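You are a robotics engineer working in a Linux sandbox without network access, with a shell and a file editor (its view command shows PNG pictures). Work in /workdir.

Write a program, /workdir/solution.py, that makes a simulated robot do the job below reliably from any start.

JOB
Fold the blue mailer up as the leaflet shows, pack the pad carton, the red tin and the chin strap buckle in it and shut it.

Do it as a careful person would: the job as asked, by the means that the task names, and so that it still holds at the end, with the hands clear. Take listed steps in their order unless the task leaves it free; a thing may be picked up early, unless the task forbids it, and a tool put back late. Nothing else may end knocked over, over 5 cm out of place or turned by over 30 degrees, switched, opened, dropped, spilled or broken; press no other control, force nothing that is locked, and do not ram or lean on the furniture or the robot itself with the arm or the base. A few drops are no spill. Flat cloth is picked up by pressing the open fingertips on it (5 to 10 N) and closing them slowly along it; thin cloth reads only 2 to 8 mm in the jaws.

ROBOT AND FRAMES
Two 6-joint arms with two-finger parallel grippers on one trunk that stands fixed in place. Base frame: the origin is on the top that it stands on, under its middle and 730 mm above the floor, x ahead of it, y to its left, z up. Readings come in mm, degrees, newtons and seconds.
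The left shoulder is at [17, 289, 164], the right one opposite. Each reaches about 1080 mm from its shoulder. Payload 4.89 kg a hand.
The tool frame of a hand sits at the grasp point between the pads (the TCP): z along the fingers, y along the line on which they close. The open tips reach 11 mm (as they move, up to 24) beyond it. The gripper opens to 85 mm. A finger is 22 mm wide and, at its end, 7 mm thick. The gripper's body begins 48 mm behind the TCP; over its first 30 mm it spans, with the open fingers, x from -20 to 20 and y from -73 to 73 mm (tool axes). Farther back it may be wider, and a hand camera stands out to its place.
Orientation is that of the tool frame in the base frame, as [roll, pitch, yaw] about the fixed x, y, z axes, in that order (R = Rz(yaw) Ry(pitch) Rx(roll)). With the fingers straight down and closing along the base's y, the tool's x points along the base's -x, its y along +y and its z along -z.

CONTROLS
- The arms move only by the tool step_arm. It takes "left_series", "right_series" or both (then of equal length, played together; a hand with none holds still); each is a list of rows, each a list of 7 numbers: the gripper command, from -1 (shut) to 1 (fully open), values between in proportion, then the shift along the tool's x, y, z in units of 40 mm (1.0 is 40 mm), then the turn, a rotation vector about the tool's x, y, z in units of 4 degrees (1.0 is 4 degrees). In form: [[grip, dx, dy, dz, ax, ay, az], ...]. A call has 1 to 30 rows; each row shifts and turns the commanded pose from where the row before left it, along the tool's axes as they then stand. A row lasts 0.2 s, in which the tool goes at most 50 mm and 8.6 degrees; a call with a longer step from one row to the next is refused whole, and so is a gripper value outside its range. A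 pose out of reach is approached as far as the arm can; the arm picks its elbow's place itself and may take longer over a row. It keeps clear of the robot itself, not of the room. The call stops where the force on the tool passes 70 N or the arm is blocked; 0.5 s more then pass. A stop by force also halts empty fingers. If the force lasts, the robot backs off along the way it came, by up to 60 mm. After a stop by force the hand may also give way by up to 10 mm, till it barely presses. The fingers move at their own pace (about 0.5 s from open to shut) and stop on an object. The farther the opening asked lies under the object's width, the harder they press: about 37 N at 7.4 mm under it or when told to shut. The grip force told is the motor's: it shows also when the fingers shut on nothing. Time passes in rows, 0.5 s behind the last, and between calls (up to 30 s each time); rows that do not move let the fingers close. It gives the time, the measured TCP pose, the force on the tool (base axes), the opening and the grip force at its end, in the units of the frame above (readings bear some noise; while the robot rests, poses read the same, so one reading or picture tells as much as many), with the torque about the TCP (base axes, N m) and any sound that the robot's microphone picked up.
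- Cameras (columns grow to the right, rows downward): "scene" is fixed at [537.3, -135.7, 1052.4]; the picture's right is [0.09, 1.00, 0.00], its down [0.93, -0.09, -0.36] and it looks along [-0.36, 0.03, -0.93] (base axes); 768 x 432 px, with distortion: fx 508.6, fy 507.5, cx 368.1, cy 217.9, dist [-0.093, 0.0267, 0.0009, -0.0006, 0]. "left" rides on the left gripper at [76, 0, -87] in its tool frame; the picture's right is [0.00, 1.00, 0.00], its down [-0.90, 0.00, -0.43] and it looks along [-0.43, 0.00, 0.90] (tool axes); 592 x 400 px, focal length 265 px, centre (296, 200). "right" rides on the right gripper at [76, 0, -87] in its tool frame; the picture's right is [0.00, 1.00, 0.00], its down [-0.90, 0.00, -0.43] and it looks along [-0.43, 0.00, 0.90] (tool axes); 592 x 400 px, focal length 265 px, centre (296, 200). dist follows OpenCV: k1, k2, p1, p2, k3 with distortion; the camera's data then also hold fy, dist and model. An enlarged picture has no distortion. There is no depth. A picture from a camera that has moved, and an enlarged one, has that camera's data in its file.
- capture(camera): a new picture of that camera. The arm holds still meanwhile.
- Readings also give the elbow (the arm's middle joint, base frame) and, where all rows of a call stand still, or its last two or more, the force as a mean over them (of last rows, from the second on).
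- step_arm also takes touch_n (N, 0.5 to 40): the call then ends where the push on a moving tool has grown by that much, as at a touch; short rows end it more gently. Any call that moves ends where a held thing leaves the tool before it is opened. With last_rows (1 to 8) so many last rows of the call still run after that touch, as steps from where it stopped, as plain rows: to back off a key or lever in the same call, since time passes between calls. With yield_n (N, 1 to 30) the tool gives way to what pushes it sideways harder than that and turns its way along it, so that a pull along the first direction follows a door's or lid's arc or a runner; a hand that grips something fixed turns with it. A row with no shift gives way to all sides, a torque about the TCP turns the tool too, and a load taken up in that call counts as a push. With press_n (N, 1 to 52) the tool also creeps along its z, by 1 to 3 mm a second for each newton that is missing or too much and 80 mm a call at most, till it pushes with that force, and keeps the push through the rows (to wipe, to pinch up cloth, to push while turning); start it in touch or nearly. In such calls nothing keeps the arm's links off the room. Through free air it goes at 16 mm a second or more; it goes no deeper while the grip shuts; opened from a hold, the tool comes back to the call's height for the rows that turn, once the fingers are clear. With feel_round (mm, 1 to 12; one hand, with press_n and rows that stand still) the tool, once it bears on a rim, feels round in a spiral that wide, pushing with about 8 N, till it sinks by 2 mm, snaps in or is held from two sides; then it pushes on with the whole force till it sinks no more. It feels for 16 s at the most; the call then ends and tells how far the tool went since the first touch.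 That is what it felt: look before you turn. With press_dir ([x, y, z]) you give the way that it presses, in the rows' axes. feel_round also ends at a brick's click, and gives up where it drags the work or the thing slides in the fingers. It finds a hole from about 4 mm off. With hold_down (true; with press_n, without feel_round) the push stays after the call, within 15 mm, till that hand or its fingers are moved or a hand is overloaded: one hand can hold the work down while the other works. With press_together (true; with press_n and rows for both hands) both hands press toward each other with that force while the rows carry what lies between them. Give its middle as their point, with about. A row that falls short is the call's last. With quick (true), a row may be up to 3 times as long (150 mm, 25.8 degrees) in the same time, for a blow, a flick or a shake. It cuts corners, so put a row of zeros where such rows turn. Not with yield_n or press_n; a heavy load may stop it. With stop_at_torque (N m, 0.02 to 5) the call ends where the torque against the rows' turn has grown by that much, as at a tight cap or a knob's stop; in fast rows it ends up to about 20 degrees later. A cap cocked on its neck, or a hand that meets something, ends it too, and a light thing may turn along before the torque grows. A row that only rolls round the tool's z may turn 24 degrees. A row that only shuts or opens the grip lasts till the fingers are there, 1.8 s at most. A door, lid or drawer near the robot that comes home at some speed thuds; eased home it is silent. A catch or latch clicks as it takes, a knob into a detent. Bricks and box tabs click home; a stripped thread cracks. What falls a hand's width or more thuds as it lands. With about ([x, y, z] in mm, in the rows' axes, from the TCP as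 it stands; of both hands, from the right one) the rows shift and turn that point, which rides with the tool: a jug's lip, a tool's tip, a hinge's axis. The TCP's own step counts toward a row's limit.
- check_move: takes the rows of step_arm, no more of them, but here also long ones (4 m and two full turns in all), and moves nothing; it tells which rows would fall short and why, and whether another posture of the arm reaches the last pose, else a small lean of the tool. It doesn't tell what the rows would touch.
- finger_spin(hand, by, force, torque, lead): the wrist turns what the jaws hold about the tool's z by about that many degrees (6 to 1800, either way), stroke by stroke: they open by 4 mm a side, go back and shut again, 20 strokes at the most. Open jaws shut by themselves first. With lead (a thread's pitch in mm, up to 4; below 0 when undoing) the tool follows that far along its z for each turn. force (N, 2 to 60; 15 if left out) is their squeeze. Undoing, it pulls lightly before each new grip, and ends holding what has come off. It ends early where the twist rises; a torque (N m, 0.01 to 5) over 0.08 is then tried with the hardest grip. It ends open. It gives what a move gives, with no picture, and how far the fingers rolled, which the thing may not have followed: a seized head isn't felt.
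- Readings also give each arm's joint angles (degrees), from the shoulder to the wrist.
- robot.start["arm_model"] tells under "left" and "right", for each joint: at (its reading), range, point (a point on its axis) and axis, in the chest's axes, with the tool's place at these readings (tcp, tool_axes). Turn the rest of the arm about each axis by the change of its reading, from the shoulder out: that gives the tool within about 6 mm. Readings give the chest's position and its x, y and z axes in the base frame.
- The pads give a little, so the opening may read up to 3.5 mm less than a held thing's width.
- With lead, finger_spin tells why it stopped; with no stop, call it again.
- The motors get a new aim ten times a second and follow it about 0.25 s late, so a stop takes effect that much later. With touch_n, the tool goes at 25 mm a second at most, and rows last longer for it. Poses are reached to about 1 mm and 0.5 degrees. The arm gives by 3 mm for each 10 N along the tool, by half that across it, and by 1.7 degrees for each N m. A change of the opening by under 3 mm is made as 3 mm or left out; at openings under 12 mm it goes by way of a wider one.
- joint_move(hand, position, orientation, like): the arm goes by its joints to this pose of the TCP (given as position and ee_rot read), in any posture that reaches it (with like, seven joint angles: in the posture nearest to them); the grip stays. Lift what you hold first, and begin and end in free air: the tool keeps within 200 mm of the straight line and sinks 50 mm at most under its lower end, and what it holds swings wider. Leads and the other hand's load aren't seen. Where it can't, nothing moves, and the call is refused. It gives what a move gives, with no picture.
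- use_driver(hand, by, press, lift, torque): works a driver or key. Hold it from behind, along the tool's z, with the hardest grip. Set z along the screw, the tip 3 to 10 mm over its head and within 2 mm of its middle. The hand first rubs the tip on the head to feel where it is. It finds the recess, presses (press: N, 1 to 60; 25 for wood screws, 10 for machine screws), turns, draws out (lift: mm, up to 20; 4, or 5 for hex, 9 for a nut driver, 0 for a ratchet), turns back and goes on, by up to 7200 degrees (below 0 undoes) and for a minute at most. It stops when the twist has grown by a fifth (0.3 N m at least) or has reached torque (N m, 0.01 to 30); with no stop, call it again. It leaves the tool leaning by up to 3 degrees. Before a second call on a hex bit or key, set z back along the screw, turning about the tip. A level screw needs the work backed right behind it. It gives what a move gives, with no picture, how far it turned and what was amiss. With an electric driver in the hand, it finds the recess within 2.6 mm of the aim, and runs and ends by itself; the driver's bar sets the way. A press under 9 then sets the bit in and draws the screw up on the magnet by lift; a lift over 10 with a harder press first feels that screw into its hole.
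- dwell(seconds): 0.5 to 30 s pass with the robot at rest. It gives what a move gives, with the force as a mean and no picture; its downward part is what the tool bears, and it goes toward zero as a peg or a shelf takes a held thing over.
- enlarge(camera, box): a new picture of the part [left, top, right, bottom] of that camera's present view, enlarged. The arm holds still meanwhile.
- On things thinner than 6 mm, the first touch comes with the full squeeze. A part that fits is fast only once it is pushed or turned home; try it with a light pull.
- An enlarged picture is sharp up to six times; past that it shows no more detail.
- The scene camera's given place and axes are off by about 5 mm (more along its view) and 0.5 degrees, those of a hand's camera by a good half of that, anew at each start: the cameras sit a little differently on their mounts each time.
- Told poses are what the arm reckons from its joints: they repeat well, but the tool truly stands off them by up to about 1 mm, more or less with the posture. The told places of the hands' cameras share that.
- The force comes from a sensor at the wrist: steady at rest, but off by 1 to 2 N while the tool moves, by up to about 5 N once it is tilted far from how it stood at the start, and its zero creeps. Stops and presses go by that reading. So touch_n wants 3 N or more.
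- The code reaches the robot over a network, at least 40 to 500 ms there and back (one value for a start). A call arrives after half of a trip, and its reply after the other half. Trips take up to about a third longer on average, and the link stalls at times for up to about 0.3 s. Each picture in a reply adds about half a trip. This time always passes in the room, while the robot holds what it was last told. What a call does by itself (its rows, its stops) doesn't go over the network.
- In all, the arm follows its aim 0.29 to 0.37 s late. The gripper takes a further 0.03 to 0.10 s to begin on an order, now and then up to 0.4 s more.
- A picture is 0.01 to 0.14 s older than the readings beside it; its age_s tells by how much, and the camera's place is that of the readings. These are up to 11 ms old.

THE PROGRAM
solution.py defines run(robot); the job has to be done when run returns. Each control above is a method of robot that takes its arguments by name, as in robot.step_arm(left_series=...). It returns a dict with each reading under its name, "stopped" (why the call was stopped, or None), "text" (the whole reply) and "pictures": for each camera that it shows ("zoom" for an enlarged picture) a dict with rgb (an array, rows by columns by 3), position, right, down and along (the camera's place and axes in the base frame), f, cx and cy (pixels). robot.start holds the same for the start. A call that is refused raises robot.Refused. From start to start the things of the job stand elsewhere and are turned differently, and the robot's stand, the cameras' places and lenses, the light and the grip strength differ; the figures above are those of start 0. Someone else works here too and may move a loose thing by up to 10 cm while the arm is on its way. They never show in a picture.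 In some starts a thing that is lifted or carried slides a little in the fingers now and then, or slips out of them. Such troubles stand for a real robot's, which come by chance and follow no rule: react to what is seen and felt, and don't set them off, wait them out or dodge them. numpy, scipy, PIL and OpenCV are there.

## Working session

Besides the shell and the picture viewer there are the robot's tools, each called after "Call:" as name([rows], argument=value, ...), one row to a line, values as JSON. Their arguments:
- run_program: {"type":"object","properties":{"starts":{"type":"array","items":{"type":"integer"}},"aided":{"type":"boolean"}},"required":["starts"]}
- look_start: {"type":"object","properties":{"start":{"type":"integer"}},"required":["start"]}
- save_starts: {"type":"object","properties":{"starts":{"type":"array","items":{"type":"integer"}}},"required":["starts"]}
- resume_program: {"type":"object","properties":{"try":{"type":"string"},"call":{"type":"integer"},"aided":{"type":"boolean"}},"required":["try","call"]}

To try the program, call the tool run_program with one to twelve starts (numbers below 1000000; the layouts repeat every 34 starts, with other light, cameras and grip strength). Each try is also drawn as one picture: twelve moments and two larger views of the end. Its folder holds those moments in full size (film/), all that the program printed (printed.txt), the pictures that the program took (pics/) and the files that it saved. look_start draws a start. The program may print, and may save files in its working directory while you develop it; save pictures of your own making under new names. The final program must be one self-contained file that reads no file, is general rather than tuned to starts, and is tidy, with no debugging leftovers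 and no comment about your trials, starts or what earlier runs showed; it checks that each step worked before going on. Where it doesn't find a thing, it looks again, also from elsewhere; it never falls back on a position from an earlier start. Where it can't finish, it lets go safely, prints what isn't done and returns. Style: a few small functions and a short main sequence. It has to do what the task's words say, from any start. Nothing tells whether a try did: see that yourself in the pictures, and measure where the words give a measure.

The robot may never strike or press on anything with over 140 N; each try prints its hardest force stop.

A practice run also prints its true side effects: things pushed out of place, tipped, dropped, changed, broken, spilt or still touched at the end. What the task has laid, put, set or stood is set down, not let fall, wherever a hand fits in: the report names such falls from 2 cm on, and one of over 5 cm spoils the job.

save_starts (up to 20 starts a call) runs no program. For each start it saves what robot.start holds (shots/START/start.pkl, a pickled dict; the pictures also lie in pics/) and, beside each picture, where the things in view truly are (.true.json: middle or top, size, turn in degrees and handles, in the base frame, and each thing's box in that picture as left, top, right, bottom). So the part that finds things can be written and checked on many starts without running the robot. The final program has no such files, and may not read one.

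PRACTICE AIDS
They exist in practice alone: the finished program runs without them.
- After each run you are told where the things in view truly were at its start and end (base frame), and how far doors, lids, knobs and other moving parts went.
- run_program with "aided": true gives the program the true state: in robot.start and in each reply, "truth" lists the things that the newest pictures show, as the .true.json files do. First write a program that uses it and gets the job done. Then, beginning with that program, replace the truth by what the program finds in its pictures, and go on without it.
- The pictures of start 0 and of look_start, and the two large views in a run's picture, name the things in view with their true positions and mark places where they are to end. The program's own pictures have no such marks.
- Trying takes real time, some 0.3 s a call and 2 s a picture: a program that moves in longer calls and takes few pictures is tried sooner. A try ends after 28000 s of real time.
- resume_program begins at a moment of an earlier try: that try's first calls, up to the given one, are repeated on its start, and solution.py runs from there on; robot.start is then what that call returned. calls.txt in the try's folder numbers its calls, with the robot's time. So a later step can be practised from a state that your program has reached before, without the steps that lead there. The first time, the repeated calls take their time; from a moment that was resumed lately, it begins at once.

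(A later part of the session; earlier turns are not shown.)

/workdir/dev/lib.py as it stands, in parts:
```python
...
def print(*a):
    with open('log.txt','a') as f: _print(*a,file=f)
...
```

View /workdir/tmp/a.png

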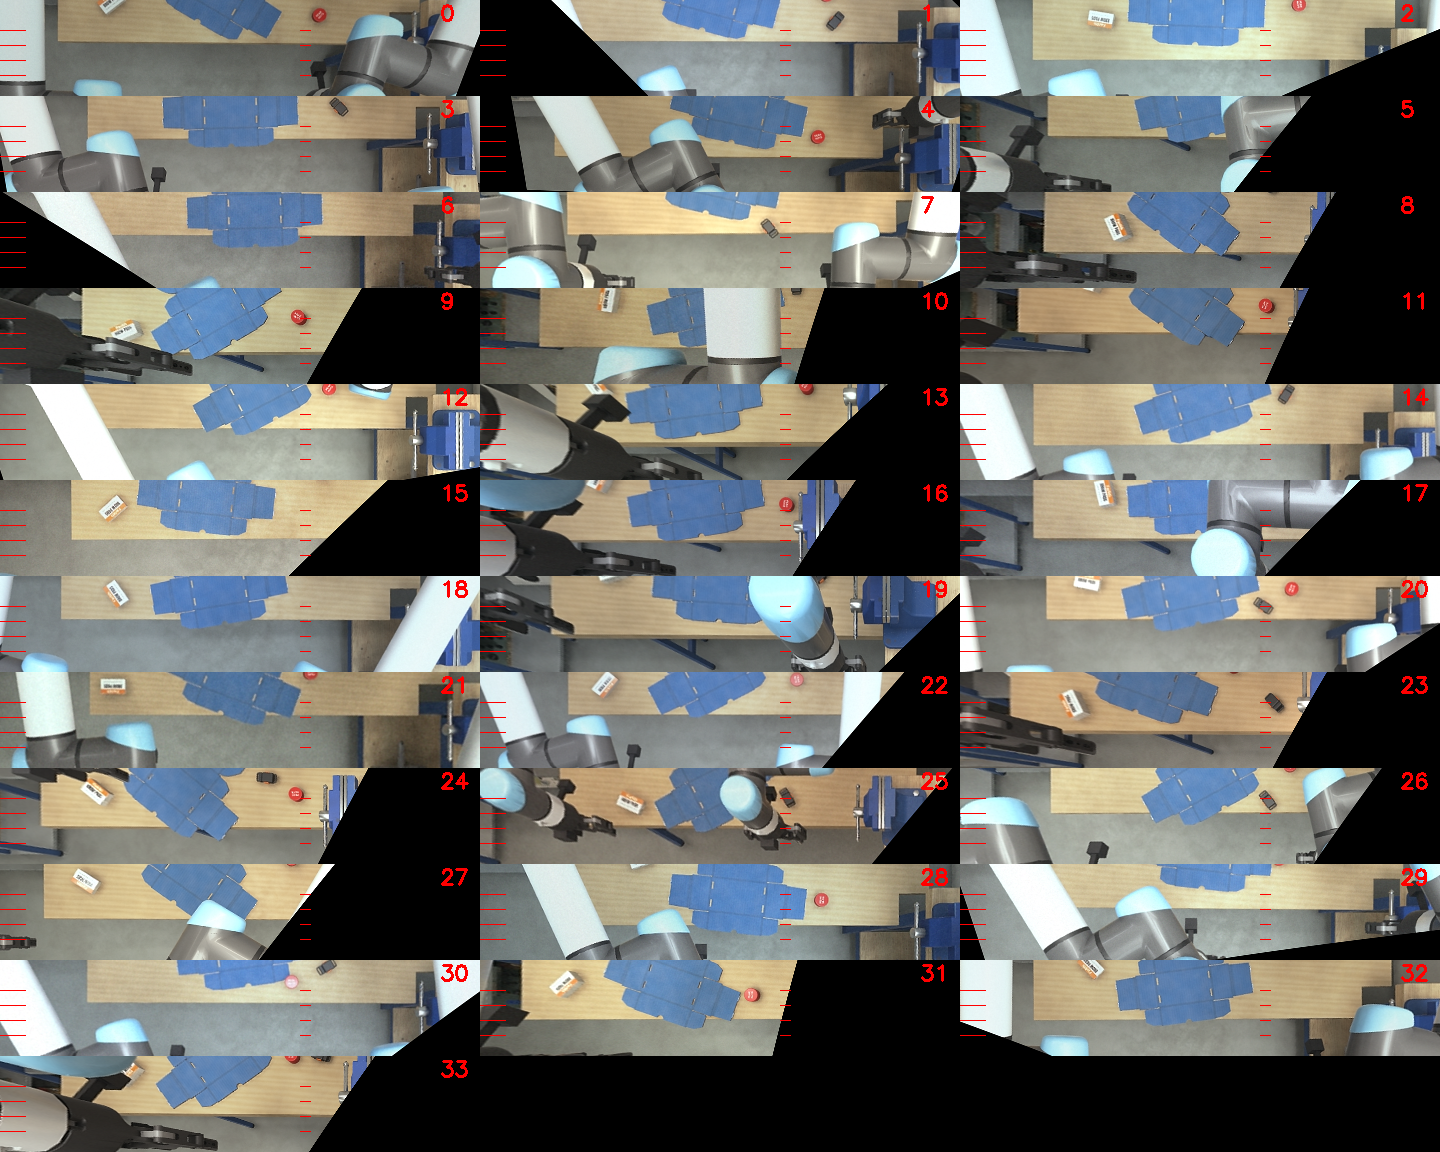

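```bash
cd /workdir; ls; ls dev tmp; cat dev/lib.py; cat dev/b.sh dev/p.sh; cat dev/kin.py
```

```text
__pycache__
dev
pics
runs
shots
solution.py
start0
tmp
dev:
b.sh
e1.py
e2.py
e3.py
e4.py
kin.py
lib.py
p.sh
tile.py

tmp:
a.png
edge.py
geo.py
gl.py
m0.png
m1.png
m2.png
mont.py
rect.py
import numpy as np, cv2, json
from scipy.spatial.transform import Rotation as Rot
np.set_printoptions(suppress=True,precision=1,linewidth=200)
A=np.array
_print=print
def print(*a):
    with open('log.txt','a') as f: _print(*a,file=f)
def unit(v): v=A(v,float); return v/np.linalg.norm(v)
def rot(axis,deg): return Rot.from_rotvec(unit(axis)*np.radians(deg)).as_matrix()
def tool(z,y):
    z=unit(z); y=unit(A(y,float)-z*np.dot(y,z)); return np.column_stack([np.cross(y,z),y,z])
TIP=23.
class Rig:
    def __init__(s,robot):
        s.robot=robot; s.r=robot.start
        s.grip={h:min(1,s.r[h+'_finger_gap']/42.5-1) for h in('left','right')}
        for h in s.grip:
            if s.r[h+'_finger_gap']<4: s.grip[h]=-1
        s.c=np.zeros(3); s.M=np.eye(3); s.T={}
        s.note(s.r); s.cmd={h:s.pose(h) for h in s.grip}
    def note(s,r):
        for t in r.get('truth') or []: s.T[t['name'].replace('blue mailer ','')]=dict(t,t=r.get('t'))
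    def frame_truth(s):
        m=s.T['blue mailer']; s.c=A([m['centre'][0],m['centre'][1],0.]); s.M=rot([0,0,1],m['yaw'])
    def pose(s,h):
        return A(s.r[h+'_position'],float),Rot.from_euler('xyz',s.r[h+'_ee_rot'],degrees=True).as_matrix()
    def W(s,p,R,g,tip=TIP):
        "tip point p and axes R in the mailer frame -> TCP waypoint"
        R=s.M@R; return (s.c+s.M@A(p,float)-R[:,2]*tip,R,g)
    def tip(s,h,tip=TIP):
        p,R=s.pose(h); return s.M.T@(p+R[:,2]*tip-s.c)
    def F(s,h): return s.M.T@A(s.r[h+'_contact_force'])
    def rows(s,h,way,mm,deg):
        p,R=s.cmd[h]; out=[]
        for q,Q,g in way:
            w=Rot.from_matrix(R.T@Q).as_rotvec(); n=max(1,int(np.ceil(max(np.linalg.norm(q-p)/mm,np.degrees(np.linalg.norm(w))/deg)-1e-6)))
            d=(q-p)/n; step=Rot.from_rotvec(w/n).as_matrix()
            for i in range(n):
                out.append([float(g),*(R.T@d/40).tolist(),*(np.degrees(w)/n/4).tolist()]); R=R@step
            p,R=q,Q; s.grip[h]=g; s.cmd[h]=(p,R)
        return out
    def move(s,left=None,right=None,mm=40,deg=8,**kw):
        S={h:s.rows(h,w,mm,deg) for h,w in(('left',left),('right',right)) if w}
        n=max(map(len,S.values()))
        for h in S: S[h]+=[[S[h][-1][0],0,0,0,0,0,0]]*(n-len(S[h]))
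        for i in range(0,n,30):
            s.r=s.robot.step_arm(**{h+'_series':S[h][i:i+30] for h in S},**kw); s.note(s.r)
            if s.r['stopped']: print('STOP',s.r['stopped'][:90]) if 'as was asked' not in s.r['stopped'] else 0; break
        if s.r['stopped'] or 'press_n' in kw:
            for h in S: s.cmd[h]=s.pose(h)
        for l in s.r['text'].split('\n'):
            if l.split(':')[0].strip() not in s.r and not l.startswith('stopped') or 'sound' in l: print('  NOTE',l)
        return s.r
    def go(s,h,way,**kw): return s.move(**{h:way},**kw)
    def show(s,tag='',hs='lr'):
        print(tag,s.r['t'],*[f"{h[0]} {fm(s.tip(h))} F{fm(s.F(h))}" for h in('left','right') if h[0] in hs])
    def snap(s,cam='scene',P=None,w=300):
        if cam=='scene':
            p=s.robot.start.get('pictures',{}).get('scene') or s.robot.capture(camera='scene')['pictures']['scene']
            d=(s.c+s.M@A(P if P is not None else [0,30,30.]))-p['position']; z=d@p['along']
            u,v=p['cx']+p['f']*(d@p['right'])/z,p['cy']+p['f']*(d@p['down'])/z
            hh=w*432/768; l=int(max(0,min(768-w,u-w/2))); t=int(max(0,min(432-hh,v-hh/2)))
            r=s.robot.enlarge(camera='scene',box=[l,t,int(l+w),int(t+hh)])
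        else: r=s.robot.capture(camera=cam)
        s.note(r); s.parts(r); return r
    def parts(s,r):
        o=[]
        for t in r.get('truth') or []:
            if t['name']=='blue mailer': o.append(f"M {t['centre']} {t['yaw']} tilt {t['tilt']}")
            elif t['name'].startswith('blue') and 'now' in t: o.append(f"{short(t['name'])}={t['now']}") if abs(t['now'])>.25 else 0
        print('   ',' '.join(o[:1]+sorted(o[1:])))
def lean(du,dv=0,spin=0):
    "fingers down, the hand leaning du degrees to +u and dv to +v; spin about the vertical first"
    return rot([1,0,0],-dv)@rot([0,1,0],du)@rot([0,0,1],spin)@tool([0,0,-1],[1,0,0])
def hold(g,h,p,R,n=30,grip=-1):
    p=A(p,float)
    g.go(h,[g.W(p+[0,0,12],R,grip)])
    Rw=g.cmd[h][1]
    g.r=g.robot.step_arm(**{h+'_series':[[grip,0,0,0,0,0,0]]*8},press_n=n,press_dir=(Rw.T@[0,0,-1]).tolist(),hold_down=True); g.cmd[h]=g.pose(h)

def short(n):
    n=n[12:]
    for a,b in(('left ','l'),('right ','r'),('front ear','FE'),('back ear','BE'),('outer wall','O'),('wall top','T'),('inner wall','I'),('lid wing','W'),('front wall','F'),('back wall','B')): n=n.replace(a,b)
    return n

def fm(v): return '['+' '.join(f'{x:.1f}' for x in v)+']'
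#!/bin/bash
cat /workdir/dev/lib.py /workdir/dev/$1.py > /workdir/solution.py; python3 -m py_compile /workdir/solution.py
#!/bin/bash
d=$(ls -dt /workdir/runs/*/ | head -1); cat $(find $d -name log.txt) | cut -c1-${1:-200}; date
import numpy as np
A=np.array
def ik(hand,p,R,flip=False):
    """points of the arm (base frame) and its joint angles for a TCP pose, None if out of reach"""
    s=1 if hand=='right' else -1
    b=A([60.,-420*s,164.]); w=p-R[:,2]*242; d=w-b; r=np.hypot(d[0],d[1])
    if r<135: return None
    az=np.arctan2(d[1],d[0])-s*np.arcsin(134/r)
    e=A([np.cos(az),np.sin(az),0]); n=s*A([-np.sin(az),np.cos(az),0]); up=A([0,0,1.])
    k=np.cross(n,R[:,2])*(-s); 
    if np.linalg.norm(k)<1e-6: return None
    k=k/np.linalg.norm(k)*(-1 if flip else 1)
    w1=w-100*k; x,z=(w1-b)@e,w1[2]-164; D=np.hypot(x,z)
    c=(D*D-425**2-392.2**2)/(2*425*392.2)
    if abs(c)>1: return None
    q3=np.arccos(c); q2=np.arctan2(x,z)-np.arctan2(392.2*np.sin(q3),425+392.2*c)
    el=b+425*(np.sin(q2)*e+np.cos(q2)*up)
    q4=np.degrees(q2+q3+np.arctan2(k@up,k@e)); q4=(q4+80)%360-80
    q5=np.degrees(np.arccos(np.clip(R[:,2]@n,-1,1)))*(-1 if flip else 1)
    q6=np.degrees(np.arctan2(R[:,1]@k,-R[:,0]@k))*s
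    q=A([np.degrees(az)*s,np.degrees(q2),np.degrees(q3),q4,q5,q6])
    caps=[(b-[0,0,150],b+[0,0,10],66),(b,b+150*n,62),(b+138*n,el+138*n,52),(el+150*n,el+5*n,62),(el+7*n,w1-127*n,44),
          (w1-140*n,w1-70*n,42),(w1-20*k,w1+40*k,42),(w-20*R[:,2],p-R[:,2]*105,42)]
    return q,caps
def segdist(a,b,c,d):
    t=np.linspace(0,1,12)[:,None]; P=a+(b-a)*t; v=d-c
    u=np.clip((P-c)@v/(v@v),0,1)[:,None]; return np.linalg.norm(P-c-u*v,axis=1).min()
def handcaps(p,R):
    L=lambda *x:p+R@A(x,float)
    return [(L(0,-48,-68),L(0,48,-68),20),(L(0,0,-50),L(0,0,10),16),(L(40,0,-120),L(78,0,-92),18),(L(-48,0,-130),L(-48,0,-110),20)]
POLE=[(A([0,0,0.]),A([0,0,60.]),55),(A([0,0,0.]),A([0,0,1000.]),22)]
def clear(c1,c2):
    return min((segdist(a,b,c,d)-r-s,i,j) for i,(a,b,r) in enumerate(c1) for j,(c,d,s) in enumerate(c2))
if __name__=='__main__':
    from scipy.spatial.transform import Rotation as Rot
    np.set_printoptions(suppress=True,precision=1)
    for h,p,e,q in [('left',[287.8,118.2,171.1],[-150,.1,174.2],[10.7,-25.5,141.5,118.9,60.1,5.6]),('right',[424.4,-20.1,170.4],[150,.1,173.9],[21.2,2.4,124.3,141.6,63.7,30.7]),('left',[548.7,116.8,269.4],[180,0,180],[18.3,10,90.5,100.5,90,18.3])]:
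        print(ik(h,A(p),Rot.from_euler('xyz',e,degrees=True).as_matrix())[0],q)
```

View /workdir/start0/pics/000_scene.png

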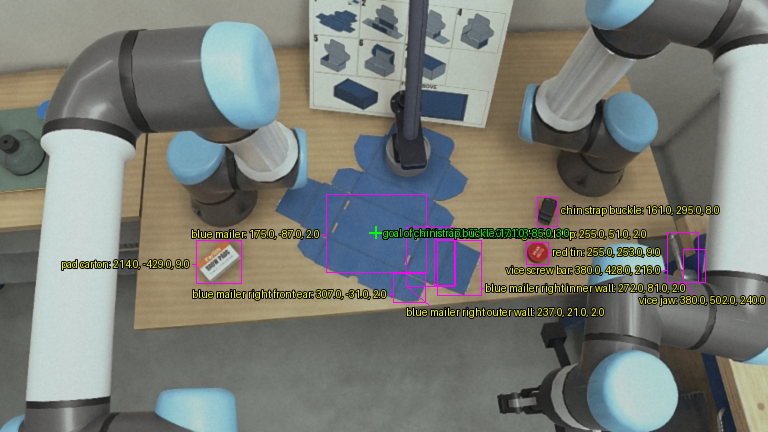

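```bash
cd /workdir; ls runs; for i in 2 3 4; do echo "--- e$i"; cat dev/e$i.py; done; cat dev/tile.py; cat tmp/rect.py; cat shots/0/pics/000_scene.true.json | head -c 5000
```

```text
002_start1
004_start20
004_start28
005_start28
006_start28
007_start28
008_start28
009_start28
010_start28
011_start28
012_start28
--- e2
def run(robot):
    g=Rig(robot); g.frame_truth()
    L=lean(20,10); Rr=lean(-10,0)
    g.move(left=[g.W([30,0,100],L,-1)],right=[g.W([-45,-140,100],Rr,-1)]); g.show('over')
    g.move(left=[g.W([30,0,15],L,-1)],right=[g.W([-45,-136,-3],Rr,-1)]); g.show('near')
    hold(g,'left',[30,0,3],L,35); g.show('hold')
    g.go('right',[g.W([-45,-125,-3],Rr,-1)],touch_n=4,mm=1); g.show('edge')
    t=g.tip('right'); L0=62.5
    def arc(a): 
        a=np.radians(a); return t+[0,L0*(1-np.cos(a)),L0*np.sin(a)]
    R=g.cmd['right'][1]
    g.go('right',[(*g.cmd['right'],-1)]*3,press_n=8,press_dir=(R.T@g.M@[0,1,0]).tolist()); g.show('pressed'); g.parts(g.r)
    for a0 in range(0,40,10):
        R=g.cmd['right'][1]; p=g.cmd['right'][0]
        way=[(p+g.M@(arc(a)-arc(a0)),R,-1) for a in np.arange(a0+2,a0+10.1,2)]
        g.go('right',way,press_n=8,press_dir=(R.T@g.M@[0,1,0]).tolist()); g.show(f'arc {a0+10}'); g.parts(g.r)
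    g.snap()
    R=lean(-10,-30)
    p=g.tip('right'); g.go('right',[g.W(p+[0,-30,0],Rr,-1)]); g.show('released'); g.snap()
    robot.dwell(seconds=10); g.snap()
    g.go('right',[g.W([-45,-150,60],Rr,-1)])
--- e3
def run(robot):
    g=Rig(robot); g.frame_truth()
    L=lean(20,10); Rr=lean(-10,0)
    g.move(left=[g.W([30,20,100],L,-1)],right=[g.W([-45,-140,100],Rr,-1)])
    g.move(left=[g.W([30,20,15],L,-1)],right=[g.W([-45,-136,-12],Rr,-1)])
    hold(g,'left',[30,20,3],L,40)
    t=A([-45,-130,-12.]); L0=62.5
    def arc(a): 
        a=np.radians(a); return t+[0,L0*(1-np.cos(a)),L0*np.sin(a)]
    R=g.cmd['right'][1]; pd=(R.T@g.M@[0,1,0]).tolist()
    g.go('right',[g.W(t+[0,0,0],Rr,-1)]*5,press_n=12,press_dir=pd); g.show('pressed','r')
    p=g.cmd['right'][0]
    g.go('right',[(p+g.M@(arc(a)-arc(0)),R,-1) for a in np.arange(5,60.1,5)],press_n=12,press_dir=pd); g.show('arc','r'); g.snap()
    Rr=lean(-10,-25)
    for a in (90,115,135):
        r=48; ar=np.radians(a)
        c=A([-45,-56.5-r*np.cos(ar)-1.5*np.sin(ar),1.5+r*np.sin(ar)-1.5*np.cos(ar)])
        c=c-Rr[:,0]*11
        if a==90: g.go('right',[g.W([-45,-125,25],Rr,-1)]); g.parts(g.r)
        g.go('right',[g.W([-45,-90,35],Rr,-1),g.W(c,Rr,-1),g.W(c,Rr,-1),g.W(c,Rr,-1)],mm=10); g.show(f'at {a}','r'); g.parts(g.r)
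        g.go('right',[g.W([-45,-100,40],Rr,-1)],mm=15); g.parts(g.r)
    g.snap()
    Rr=lean(-10,0)
    g.go('right',[g.W([-45,-100,90],Rr,-1),g.W([-45,-10,90],Rr,-1),g.W([-45,-10,40],Rr,-1)])
    for v in (-45,-70):
        g.go('right',[g.W([-45,v,40],Rr,-1)]*3,mm=10); g.show(f'back {v}','r'); g.parts(g.r)
        g.go('right',[g.W([-45,-10,40],Rr,-1)],mm=20); g.parts(g.r)
    # friction of the finger on the held card
    Rr=lean(-20,0)
    hold(g,'right',[-60,0,3],Rr,10); g.show('press','r')
    for k in range(2):
        p,R=g.cmd['right']; g.go('right',[(p+g.M@[0,12,0],R,-1)],mm=2,press_n=10,press_dir=(R.T@[0,0,-1]).tolist()); g.show('rub','r'); g.parts(g.r)
    g.go('right',[g.W([-90,0,150],Rr,-1),g.W([-200,-100,200],Rr,-1)])
    g.go('left',[g.W([30,20,30],L,-1)]); L=lean(0); g.go('left',[g.W([0,20,30],L,1)]);g.show('free','l')
    hold(g,'left',[0,20,-8],L,10,1); g.show('press','l')
    for k in range(2):
        p,R=g.cmd['left']; g.go('left',[(p+g.M@[0,20,0],R,1)],mm=4,press_n=10,press_dir=(R.T@[0,0,-1]).tolist()); g.show('drag','l'); g.parts(g.r)
    p,R=g.cmd['left']; g.go('left',[(p,rot([0,0,1],10)@R,1)],deg=2,press_n=10,press_dir=(R.T@[0,0,-1]).tolist()); g.show('turn','l'); g.parts(g.r)
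    g.go('left',[(p+[0,0,150],R,-1)])
    # pole
    R=g.cmd['left'][1]; R=rot([0,0,1],180)@tool([0,0,-1],[0,1,0]); R=tool([-1,0,-1],[0,1,0])
    g.go('left',[(A([110,0,200.]),R,-1)]); 
    rows=g.rows('left',[(A([-10,0,200.]),R,-1)],10,8); print(robot.check_move(left_series=rows)['text'][-600:])
    r=robot.step_arm(left_series=rows,touch_n=4); g.r=r; print(r['stopped'],r['left_position'],r['left_contact_force']); g.snap()
--- e4
import time
def run(robot):
    g=Rig(robot); g.c=A([301,55,0.]); g.M=rot([0,0,1],83)
    Rr=lean(-10,-45)
    def at(a,r=45):
        ar=np.radians(a)
        return g.W(A([-45,-56.5-r*np.cos(ar)-1.5*np.sin(ar),1.5+r*np.sin(ar)-1.5*np.cos(ar)])-Rr[:,0]*(11 if a<135 else 0),Rr,-1)
    g.go('right',[g.W([-45,-150,50],lean(-10),-1),g.W([-45,-150,10],Rr,-1)]); g.snap()
    g.go('right',[g.W([-45,-110,12],Rr,-1)],mm=10)
    up=[at(x) for x in range(40,131,15)]; down=up[::-1]
    for T in (4,8,16,30,60):
        g.go('right',up,mm=15); t0=time.time()
        for k in range(int(np.ceil(T/30))): robot.dwell(seconds=min(T,30))
        t1=time.time(); g.go('right',down,mm=15); print('held',T,g.r['t'],'real',t1-t0); g.parts(g.r)
    for k in range(2): g.parts(robot.dwell(seconds=30))
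import cv2,glob,numpy as np,sys,os
# tile.py run [first last cols width]
run=sys.argv[1]
if run=='last': run=sorted(glob.glob('/workdir/runs/*'),key=os.path.getmtime)[-1]
elif not run.startswith('/'): run=sorted(glob.glob(f'/workdir/runs/{run}*'))[0]
f=[x for x in sorted(glob.glob(run+'/pics/*.png')) if not os.path.basename(x).startswith('000')]
a=int(sys.argv[2]) if len(sys.argv)>2 else 0; b=int(sys.argv[3]) if len(sys.argv)>3 else 99
cols=int(sys.argv[4]) if len(sys.argv)>4 else 3; w=int(sys.argv[5]) if len(sys.argv)>5 else 600
n=len(f); f=f[a:b]; h=int(w*.62); ims=[]
for x in f:
    im=cv2.imread(x); s=min(w/im.shape[1],h/im.shape[0]); im=cv2.resize(im,None,fx=s,fy=s,interpolation=cv2.INTER_AREA if s<1 else cv2.INTER_CUBIC)
    o=np.zeros((h,w,3),np.uint8); o[:im.shape[0],:im.shape[1]]=im[:h,:w]; cv2.putText(o,os.path.basename(x)[:-4],(3,16),0,.55,(0,0,255),2); ims.append(o)
while len(ims)%cols: ims.append(np.zeros((h,w,3),np.uint8))
cv2.imwrite('/workdir/tmp/a.png',np.vstack([np.hstack(ims[i:i+cols]) for i in range(0,len(ims),cols)])); print(run,n)
import numpy as np, cv2, json,sys
def load(f):
    p=json.load(open(f[:-4]+'.json')); p={k:(np.array(v) if isinstance(v,list) else v) for k,v in p.items()}
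    p['rgb']=cv2.imread(f)[:,:,::-1]; return p
def proj(p,P):
    d=P-p['position']; z=d@p['along']; x=d@p['right']/z; y=d@p['down']/z
    if 'dist' in p:
        k1,k2,p1,p2,k3=p['dist']; r=x*x+y*y; s=1+k1*r+k2*r*r+k3*r**3
        x,y=x*s+2*p1*x*y+p2*(r+2*x*x), y*s+p1*(r+2*y*y)+2*p2*x*y
    return p['cx']+p['f']*x,p['cy']+p.get('fy',p['f'])*y
def rect(p,c,yaw,xr,yr,s,z=3):
    a=np.radians(yaw); X,Y=np.meshgrid(np.arange(xr[0],xr[1],1/s),np.arange(yr[1],yr[0],-1/s))
    P=np.stack([c[0]+X*np.cos(a)-Y*np.sin(a),c[1]+X*np.sin(a)+Y*np.cos(a),X*0+z],-1)
    u,v=proj(p,P)
    return cv2.remap(np.ascontiguousarray(p['rgb']),u.astype('f4'),v.astype('f4'),cv2.INTER_CUBIC)
if __name__=='__main__':
    p=load('runs/004_start28/pics/006_zoom.png')
    im=rect(p,(302,55),84,(-250,250),(-150,310),3)[:,:,::-1].copy()
    for x in range(-250,251,50):
        cv2.line(im,((x+250)*3,0),((x+250)*3,15),(0,0,255),1); cv2.putText(im,str(x),((x+250)*3,30),0,.5,(0,0,255))
    for y in range(-150,311,50):
        cv2.line(im,(0,(310-y)*3),(15,(310-y)*3),(0,0,255),1); cv2.putText(im,str(y),(20,(310-y)*3),0,.5,(0,0,255))
    cv2.imwrite('tmp/a.png',im)
{"time_s": 0.0, "things": [{"name": "blue mailer", "centre": [175.0, -87.0, 2.0], "size": [186.0, 113.0, 3.0], "yaw": 60.0, "tilt": 0, "foot_top_z": [0.0, 3.0], "box": [326, 194, 426, 272]}, {"name": "pad carton", "centre": [214.0, -429.0, 9.0], "size": [80.0, 48.0, 17.0], "yaw": 128.0, "tilt": 0, "foot_top_z": [0.0, 17.0], "box": [196, 240, 241, 283]}, {"name": "blue mailer inside", "top": [171.0, -85.0, 3.0], "size": [142.0, 86.0], "yaw": 60.0}, {"name": "red tin", "centre": [255.0, 253.0, 9.0], "size": [44.0, 44.0, 17.0], "yaw": 139.0, "tilt": 0, "foot_top_z": [0.0, 17.0], "box": [526, 242, 548, 264]}, {"name": "chin strap buckle", "centre": [161.0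, 295.0, 8.0], "size": [67.0, 37.0, 16.0], "yaw": -29.0, "tilt": 0, "foot_top_z": [0.0, 16.0], "box": [537, 197, 557, 226]}, {"name": "vice screw bar", "centre": [380.0, 428.0, 216.0], "handles": [[380.0, 426.0, 216.0]], "moves": "turns", "axis": [0.0, 1.0, 0.0], "pivot": [380.0, 444.0, 216.0], "now": -0.0, "shut_open": [0.0, 200.0], "box": [667, 232, 698, 282]}, {"name": "blue mailer right inner wall", "centre": [272.0, 81.0, 2.0], "handles": [[283.0, 101.0, 2.0]], "moves": "turns", "axis": [0.87, -0.5, 0.0], "pivot": [256.0, 54.0, 2.0], "now": 0.0, "shut_open": [90.0, 0.0], "box": [437, 240, 481, 295]}, {"name": "blue mailer right front ear", "centre": [307.0, -31.0, 2.0], "handles": [[314.0, -12.0, 2.0]], "moves": "turns", "axis": [0.87, -0.5, 0.0], "pivot": [297.0, -54.0, 2.0], "now": -0.0, "shut_open": [90.0, 0.0], "box": [393, 273, 425, 302]}, {"name": "blue mailer right wall top", "centre": [255.0, 51.0, 2.0], "moves": "turns", "axis": [0.87, -0.5, 0.0], "pivot": [253.0, 48.0, 2.0], "now": 0.0, "shut_open": [90.0, 0.0], "box": [434, 239, 455, 285]}, {"name": "vice jaw", "centre": [380.0, 502.0, 240.0], "moves": "slides", "axis": [0.0, -1.0, 0.0], "now": -0.0, "shut_open": [0.0, 80.0], "box": [683, 249, 705, 282]}, {"name": "blue mailer right outer wall", "centre": [237.0, 21.0, 2.0], "moves": "turns", "axis": [0.87, -0.5, 0.0], "pivot": [221.0, -6.0, 2.0], "now": -0.0, "shut_open": [90.0, 0.0], "box": [406, 227, 454, 286]}]}
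```

```bash
cd /workdir; ls runs/002_start1 runs/002_start1/pics runs/004_start28/pics runs/004_start20/pics; ls runs/012_start28 runs/012_start28/film | head -40
```

```text
runs/002_start1:
pics

runs/002_start1/pics:
000_left.json
000_left.png
000_right.json
000_right.png
000_scene.json
000_scene.png

runs/004_start20/pics:
000_left.json
000_left.png
000_right.json
000_right.png
000_scene.json
000_scene.png
001_zoom.json
001_zoom.png
002_zoom.json
002_zoom.png
003_zoom.json
003_zoom.png
004_zoom.json
004_zoom.png
005_zoom.json
005_zoom.png
006_zoom.json
006_zoom.png

runs/004_start28/pics:
000_left.json
000_left.png
000_right.json
000_right.png
000_scene.json
000_scene.png
001_zoom.json
001_zoom.png
002_zoom.json
002_zoom.png
003_zoom.json
003_zoom.png
004_zoom.json
004_zoom.png
005_zoom.json
005_zoom.png
006_zoom.json
006_zoom.png
runs/012_start28:
calls.txt
film
film.png
log.txt
pics
printed.txt
solution.py

runs/012_start28/film:
00_13s.png
01_16s.png
02_24s.png
03_37s.png
04_58s.png
05_93s.png
06_93s.png
07_128s.png
08_158s.png
09_191s.png
10_222s.png
11_222s.png
```

```bash
cd /workdir; python3 dev/tile.py /workdir/runs/004_start20 0 6 3 640; cp tmp/a.png tmp/b.png
```

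```text
/workdir/runs/004_start20 6
```

View /workdir/tmp/b.png

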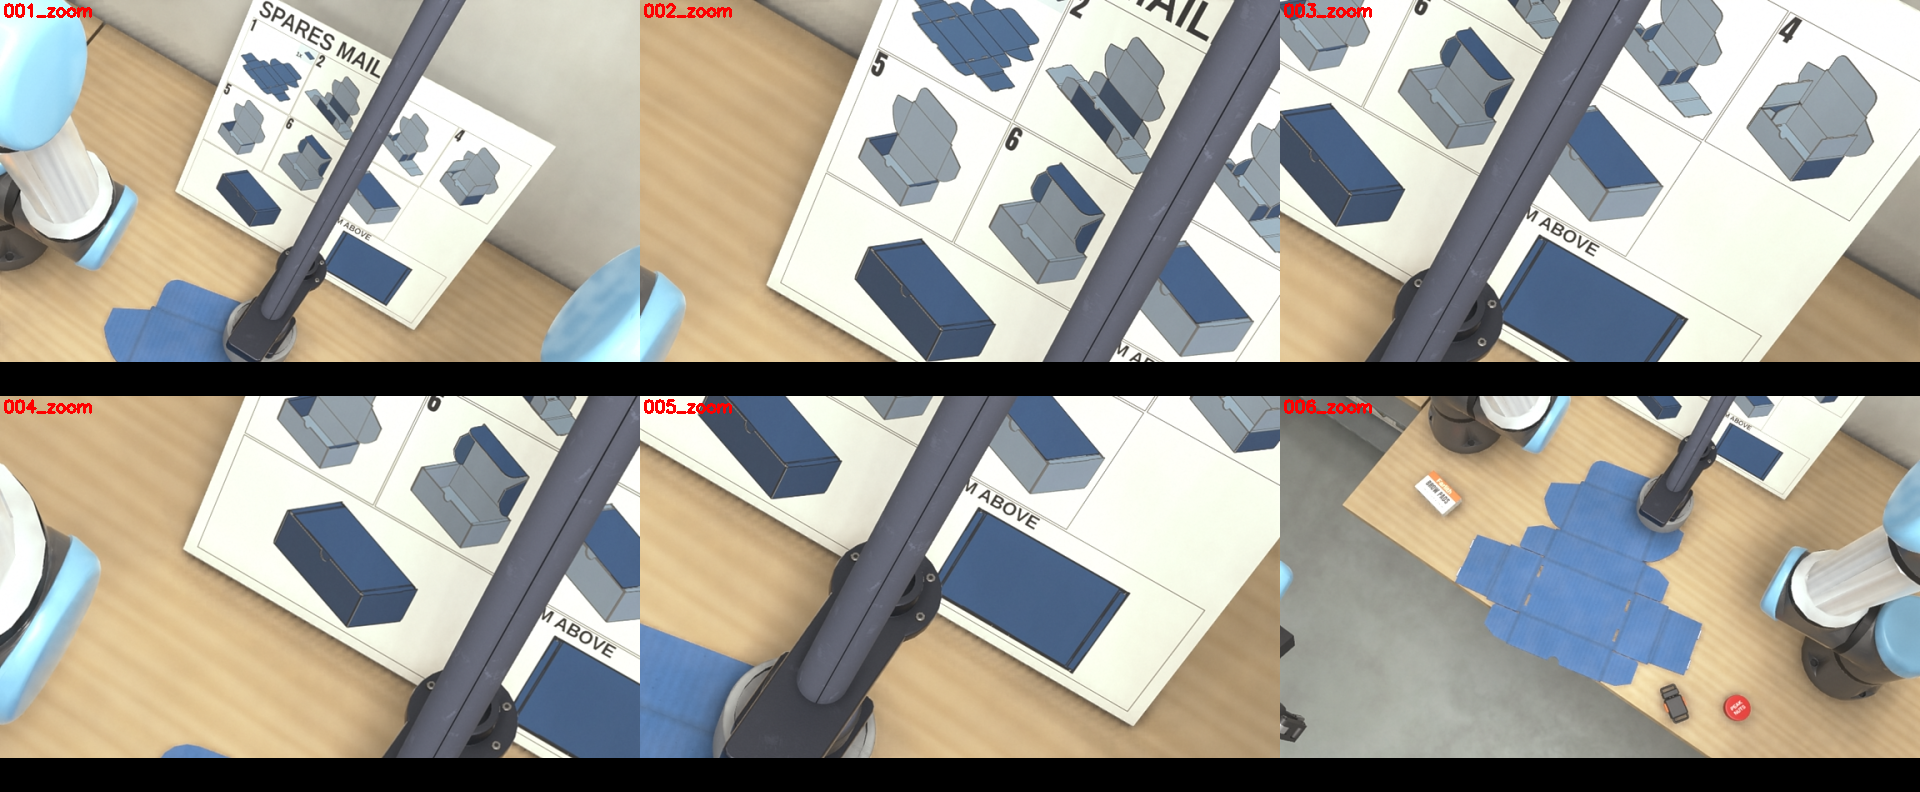

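```bash
cd /workdir; mkdir -p dev/old; mv dev/e?.py dev/lib.py dev/old/
cat > dev/base.py <<'EOF'
import numpy as np
import cv2
from scipy.spatial.transform import Rotation

A = np.array
X, Y, Z = np.eye(3)
HANDS = ('left', 'right')
DOWN = np.diag([-1., 1., -1.])


class Failed(Exception):
    """A step did not work."""


def unit(v):
    return A(v, float) / np.linalg.norm(v)


def rot(axis, deg):
    return Rotation.from_rotvec(unit(axis) * np.radians(deg)).as_matrix()


def cos(deg):
    return np.cos(np.radians(deg))


def sin(deg):
    return np.sin(np.radians(deg))


def tool(z, x):
    """Tool axes with the fingers along z and the camera towards x."""
    z = unit(z)
    x = unit(x - z * np.dot(x, z))
    return np.column_stack([x, np.cross(z, x), z])


def lean(towards, deg, camera):
    """Fingers down, camera as given, then the hand tilted to one side."""
    return rot(np.cross(Z, towards), deg) @ tool(-Z, camera)


def tip_length(gap):
    """How far the fingertips reach beyond the TCP at this opening."""
    return np.sqrt(57.5 ** 2 - (gap / 2 - 5.7) ** 2) - 34.4


def other(hand):
    return HANDS[hand == 'left']


def split(hand, R):
    """Tilt vector and spin of the tool, the spin within the wrist's range."""
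    axis = np.cross(-Z, R[:, 2])
    tilt = axis / max(np.linalg.norm(axis), 1e-9) * np.arccos(np.clip(-R[2, 2], -1, 1))
    x = Rotation.from_rotvec(-tilt).apply(R[:, 0])
    middle = np.radians(-40 if hand == 'left' else 40)
    spin = (np.arctan2(-x[1], -x[0]) - middle + np.pi) % (2 * np.pi) - np.pi + middle
    return A([tilt[0], tilt[1], spin])


def join(angles):
    return (Rotation.from_rotvec([*angles[:2], 0]) * Rotation.from_rotvec([0, 0, angles[2]])).as_matrix() @ DOWN


class Arms:
    """Moves the hands along waypoints (fingertip position, axes, opening)."""

    def __init__(self, robot):
        self.robot = robot
        self.now = robot.start
        self.gap = {h: float(np.clip(self.now[h + '_finger_gap'], 0, 85)) for h in HANDS}
        self.aim = {h: self.tcp(h) for h in HANDS}

    def tcp(self, hand):
        R = Rotation.from_euler('xyz', self.now[hand + '_ee_rot'], degrees=True).as_matrix()
        return A(self.now[hand + '_position'], float), R

    def tip(self, hand):
        p, R = self.tcp(hand)
        return p + R[:, 2] * tip_length(self.now[hand + '_finger_gap'])

    def force(self, hand):
        return A(self.now[hand + '_contact_force'], float)

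    def here(self, hand, shift=(0, 0, 0), gap=None):
        """The waypoint last aimed at, shifted or with another opening."""
        p, R = self.aim[hand]
        return p + R[:, 2] * tip_length(self.gap[hand]) + shift, R, self.gap[hand] if gap is None else gap

    def rows(self, hand, way, mm, deg):
        p, R = self.aim[hand]
        rows = []
        for tip, R1, gap in way:
            tip0, a0, a1 = p + R[:, 2] * tip_length(gap), split(hand, R), split(hand, R1)
            turn = np.degrees(np.linalg.norm(a1 - a0))
            n = int(max(np.linalg.norm(tip - tip0) / mm, turn / deg) - 1e-3) + 1
            for t in np.arange(1, n + 1) / n:
                Q = join(a0 + (a1 - a0) * t)
                q = tip0 + (tip - tip0) * t - Q[:, 2] * tip_length(gap)
                spin = Rotation.from_matrix(R.T @ Q).as_rotvec(degrees=True)
                rows.append([float(v) for v in (gap / 42.5 - 1, *R.T @ (q - p) / 40, *spin / 4)])
                p, R = q, Q
            self.gap[hand] = gap
        self.aim[hand] = p, R
        return rows

    def move(self, ways, mm=45, deg=7.5, **options):
        """Plays the ways of one or both hands; tells why they stopped, if they did."""
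        series = {h: self.rows(h, way, mm, deg) for h, way in ways.items()}
        n = max(map(len, series.values()))
        for rows in series.values():
            rows += [rows[-1][:1] + [0.] * 6] * (n - len(rows))
        for i in range(0, n, 30):
            self.now = self.robot.step_arm(**{h + '_series': rows[i:i + 30] for h, rows in series.items()}, **options)
            if self.now['stopped']:
                break
        if self.now['stopped'] or 'press_n' in options:
            self.aim.update({h: self.tcp(h) for h in ways})
        return self.now['stopped']

    def go(self, hand, *way, **options):
        return self.move({hand: way}, **options)

    def press(self, hand, direction, newtons, *way, **options):
        along = self.aim[hand][1].T @ unit(direction)
        return self.go(hand, *way, press_n=newtons, press_dir=along.tolist(), **options)

    def wait(self, seconds):
        self.now = self.robot.dwell(seconds=seconds)
EOF
cat > dev/dbg.py <<'EOF'

# ---------------- development helpers
import time
np.set_printoptions(suppress=True,precision=1,linewidth=200)
def log(*a):
    with open('log.txt','a') as f: print(*a,file=f)
def fm(v): return '['+' '.join(f'{x:.1f}' for x in v)+']'
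def short(n):
    n=n[12:]
    for a,b in(('left ','l'),('right ','r'),('front ear','FE'),('back ear','BE'),('outer wall','O'),('wall top','T'),('inner wall','I'),('lid wing','W'),('front wall','F'),('back wall','B')): n=n.replace(a,b)
    return n
class Spy:
    def __init__(s,robot):
        s.r=robot; s.start=robot.start; s.Refused=robot.Refused; s.T={}; s.n=0; s.note(robot.start); s.t0=time.time()
    def note(s,r):
        s.last=r.get('truth') or []
        for t in s.last: s.T[t['name']]=t
    def __getattr__(s,k):
        def f(**kw):
            r=getattr(s.r,k)(**kw); s.n+=1; s.note(r)
            if r.get('stopped') and 'as was asked' not in r['stopped']: log('  STOP',s.n,r['stopped'][:140])
            for l in r['text'].split('\n'):
                if k!='check_move' and l.split(':')[0].strip() not in r and not l.startswith('stopped') and k not in('capture','enlarge') or 'sound' in l: log('  NOTE',s.n,l[:200])
            return r
        return f
    def parts(s):
        o=[];m=''
        for t in s.last:
            if t['name']=='blue mailer': m=f"M{fm(t['centre'])} {t['yaw']} tilt {t['tilt']}"
            elif t['name'].startswith('blue') and 'now' in t and abs(t['now'])>.6: o.append(f"{short(t['name'])}={t['now']:.0f}")
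        return m+' '+' '.join(sorted(o))
def show(arms,box,tag,hs='lr'):
    log(f"#{arms.robot.n} {tag} t={arms.now['t']:.0f}",*[f"{h[0]}{fm(box.R.T@(arms.tip(h)-box.c))} F{fm(box.R.T@arms.force(h))} g{arms.now[h+'_finger_gap']:.1f}" for h in HANDS if h[0] in hs],'|',arms.robot.parts())
def snap(arms,box,cam='scene',P=(0,20,50),w=260):
    rb=arms.robot
    if cam=='scene':
        if not hasattr(box,'cam'): box.cam=rb.start.get('pictures',{}).get('scene') or rb.capture(camera='scene')['pictures']['scene']
        p=box.cam; d=box.c+box.R@A(P,float)-p['position']; z=d@p['along']
        u,v=p['cx']+p['f']*(d@p['right'])/z,p['cy']+p['f']*(d@p['down'])/z
        hh=w*432/768; l=int(max(0,min(768-w,u-w/2))); t=int(max(0,min(432-hh,v-hh/2)))
        rb.enlarge(camera='scene',box=[l,t,int(l+w),int(t+hh)])
    else: rb.capture(camera=cam)
    log(f'#{rb.n} snap',rb.parts())
def true_frame(arms,box):
    rb=arms.robot
    if not any(t['name']=='blue mailer' for t in rb.last): rb.capture(camera='scene')
    m=rb.T['blue mailer']; box.c=A([*m['centre'][:2],0.]); yaw=m['yaw']
    if abs((yaw-box.yaw+180)%360-180)>90: yaw+=180
    box.place(box.c,yaw)
EOF
cat > dev/fold.py <<'EOF'


class Box:
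    """The mailer's frame: x along the front wall, y towards the lid."""

    def __init__(self, centre, yaw):
        self.place(centre, yaw)

    def place(self, centre, yaw):
        self.c, self.yaw, self.R = A([centre[0], centre[1], 0.]), yaw, rot(Z, yaw)

    def at(self, tip, R, gap=0):
        return self.c + self.R @ A(tip, float), self.R @ R, gap

    def hand(self, side):
        return HANDS[int(side * self.R[1, 0] < 0)]


def hold(arms, box, hand, tip, R, newtons=35):
    arms.go(hand, box.at(A(tip) + 8 * Z, R))
    arms.press(hand, -Z, newtons, *[arms.here(hand)] * 6, hold_down=True)


def pry(arms, box, hand, edge, out, length, top, newtons):
    """Lifts a flat panel by pushing a fingertip against its cut edge."""
    R = tool(-Z, -out)
    start = A(edge) + out * 11 - .5 * Z
    arms.go(hand, box.at(start + out * 6 + 30 * Z, R), box.at(start + out * 6 + 5 * Z, R))
    arms.go(hand, box.at(start + out * 6, R), box.at(start + out * 2, R), mm=3)
    show(arms,box,'down')
    arms.press(hand, box.R @ -out, newtons, *[arms.here(hand)] * 4)
    show(arms,box,'edge')
    arc = lambda a: box.R @ (out * cos(a) + Z * sin(a)) * length
    for a in range(0, top, 15):
        way = [arms.here(hand, arc(b) - arc(a)) for b in range(a + 3, a + 16, 3)]
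        arms.press(hand, -arc(a + 5), newtons, *way)
        show(arms,box,f'pry {a+15}')
EOF
cat > dev/e5.py <<'EOF'
def run(robot):
    robot=Spy(robot); arms=Arms(robot); box=Box((0,0),90); true_frame(arms,box)
    H=lean(X+Y,10,X)
    arms.move({'left':[box.at([50,15,120],H)],'right':[box.at([-40,-140,120],tool(-Z,Y))]})
    hold(arms,box,'left',[50,15,3],H,40); show(arms,box,'hold')
    pry(arms,box,'right',[-40,-119,0],-Y,62.5,75,14)
    snap(arms,box)
    arms.go('right',arms.here('right',box.R@[0,-10,10]),arms.here('right',box.R@[0,-100,30])); show(arms,box,'off')
    R=tool(-Z,X)
    arms.go('left',arms.here('left',[0,0,100]))
    arms.go('right',box.at([-50,-150,150],tool(-Z,Y)))
    arms.move({'left':[box.at([250,0,100],tool(-Z,-X))],'right':[box.at([-30,0,100],lean(-X,10,Y))]})
    hold(arms,box,'right',[-30,0,3],lean(-X,10,Y),40)
    pry(arms,box,'left',[225,0,0],X,132,60,8)
    snap(arms,box)
    arms.go('left',arms.here('left',box.R@[10,0,10]),arms.here('left',box.R@[80,0,30])); show(arms,box,'off')
    log('real',time.time()-robot.t0)
EOF
cat > dev/b.sh <<'EOF'
#!/bin/bash
cd /workdir/dev; cat base.py fold.py dbg.py $1.py > /workdir/solution.py; python3 -m py_compile /workdir/solution.py
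EOF
dev/b.sh e5; python3 -c "
import sys; sys.path.insert(0,'.')
from solution import *
print([round(tip_length(g),1) for g in (0,5,20,40,60,85)])"
```

```text
[np.float64(22.8), np.float64(23.0), np.float64(22.9), np.float64(21.3), np.float64(17.7), np.float64(9.8)]
```

```bash
cd /workdir; sed -i 's|return np.sqrt(57.5 \*\* 2 - (gap / 2 - 5.7) \*\* 2) - 34.4|return 0.9 * np.sqrt(57.5 ** 2 - (gap / 2 - 5.7) ** 2) - 28.7|' dev/base.py; dev/b.sh e5
```

```text
(no output)
```

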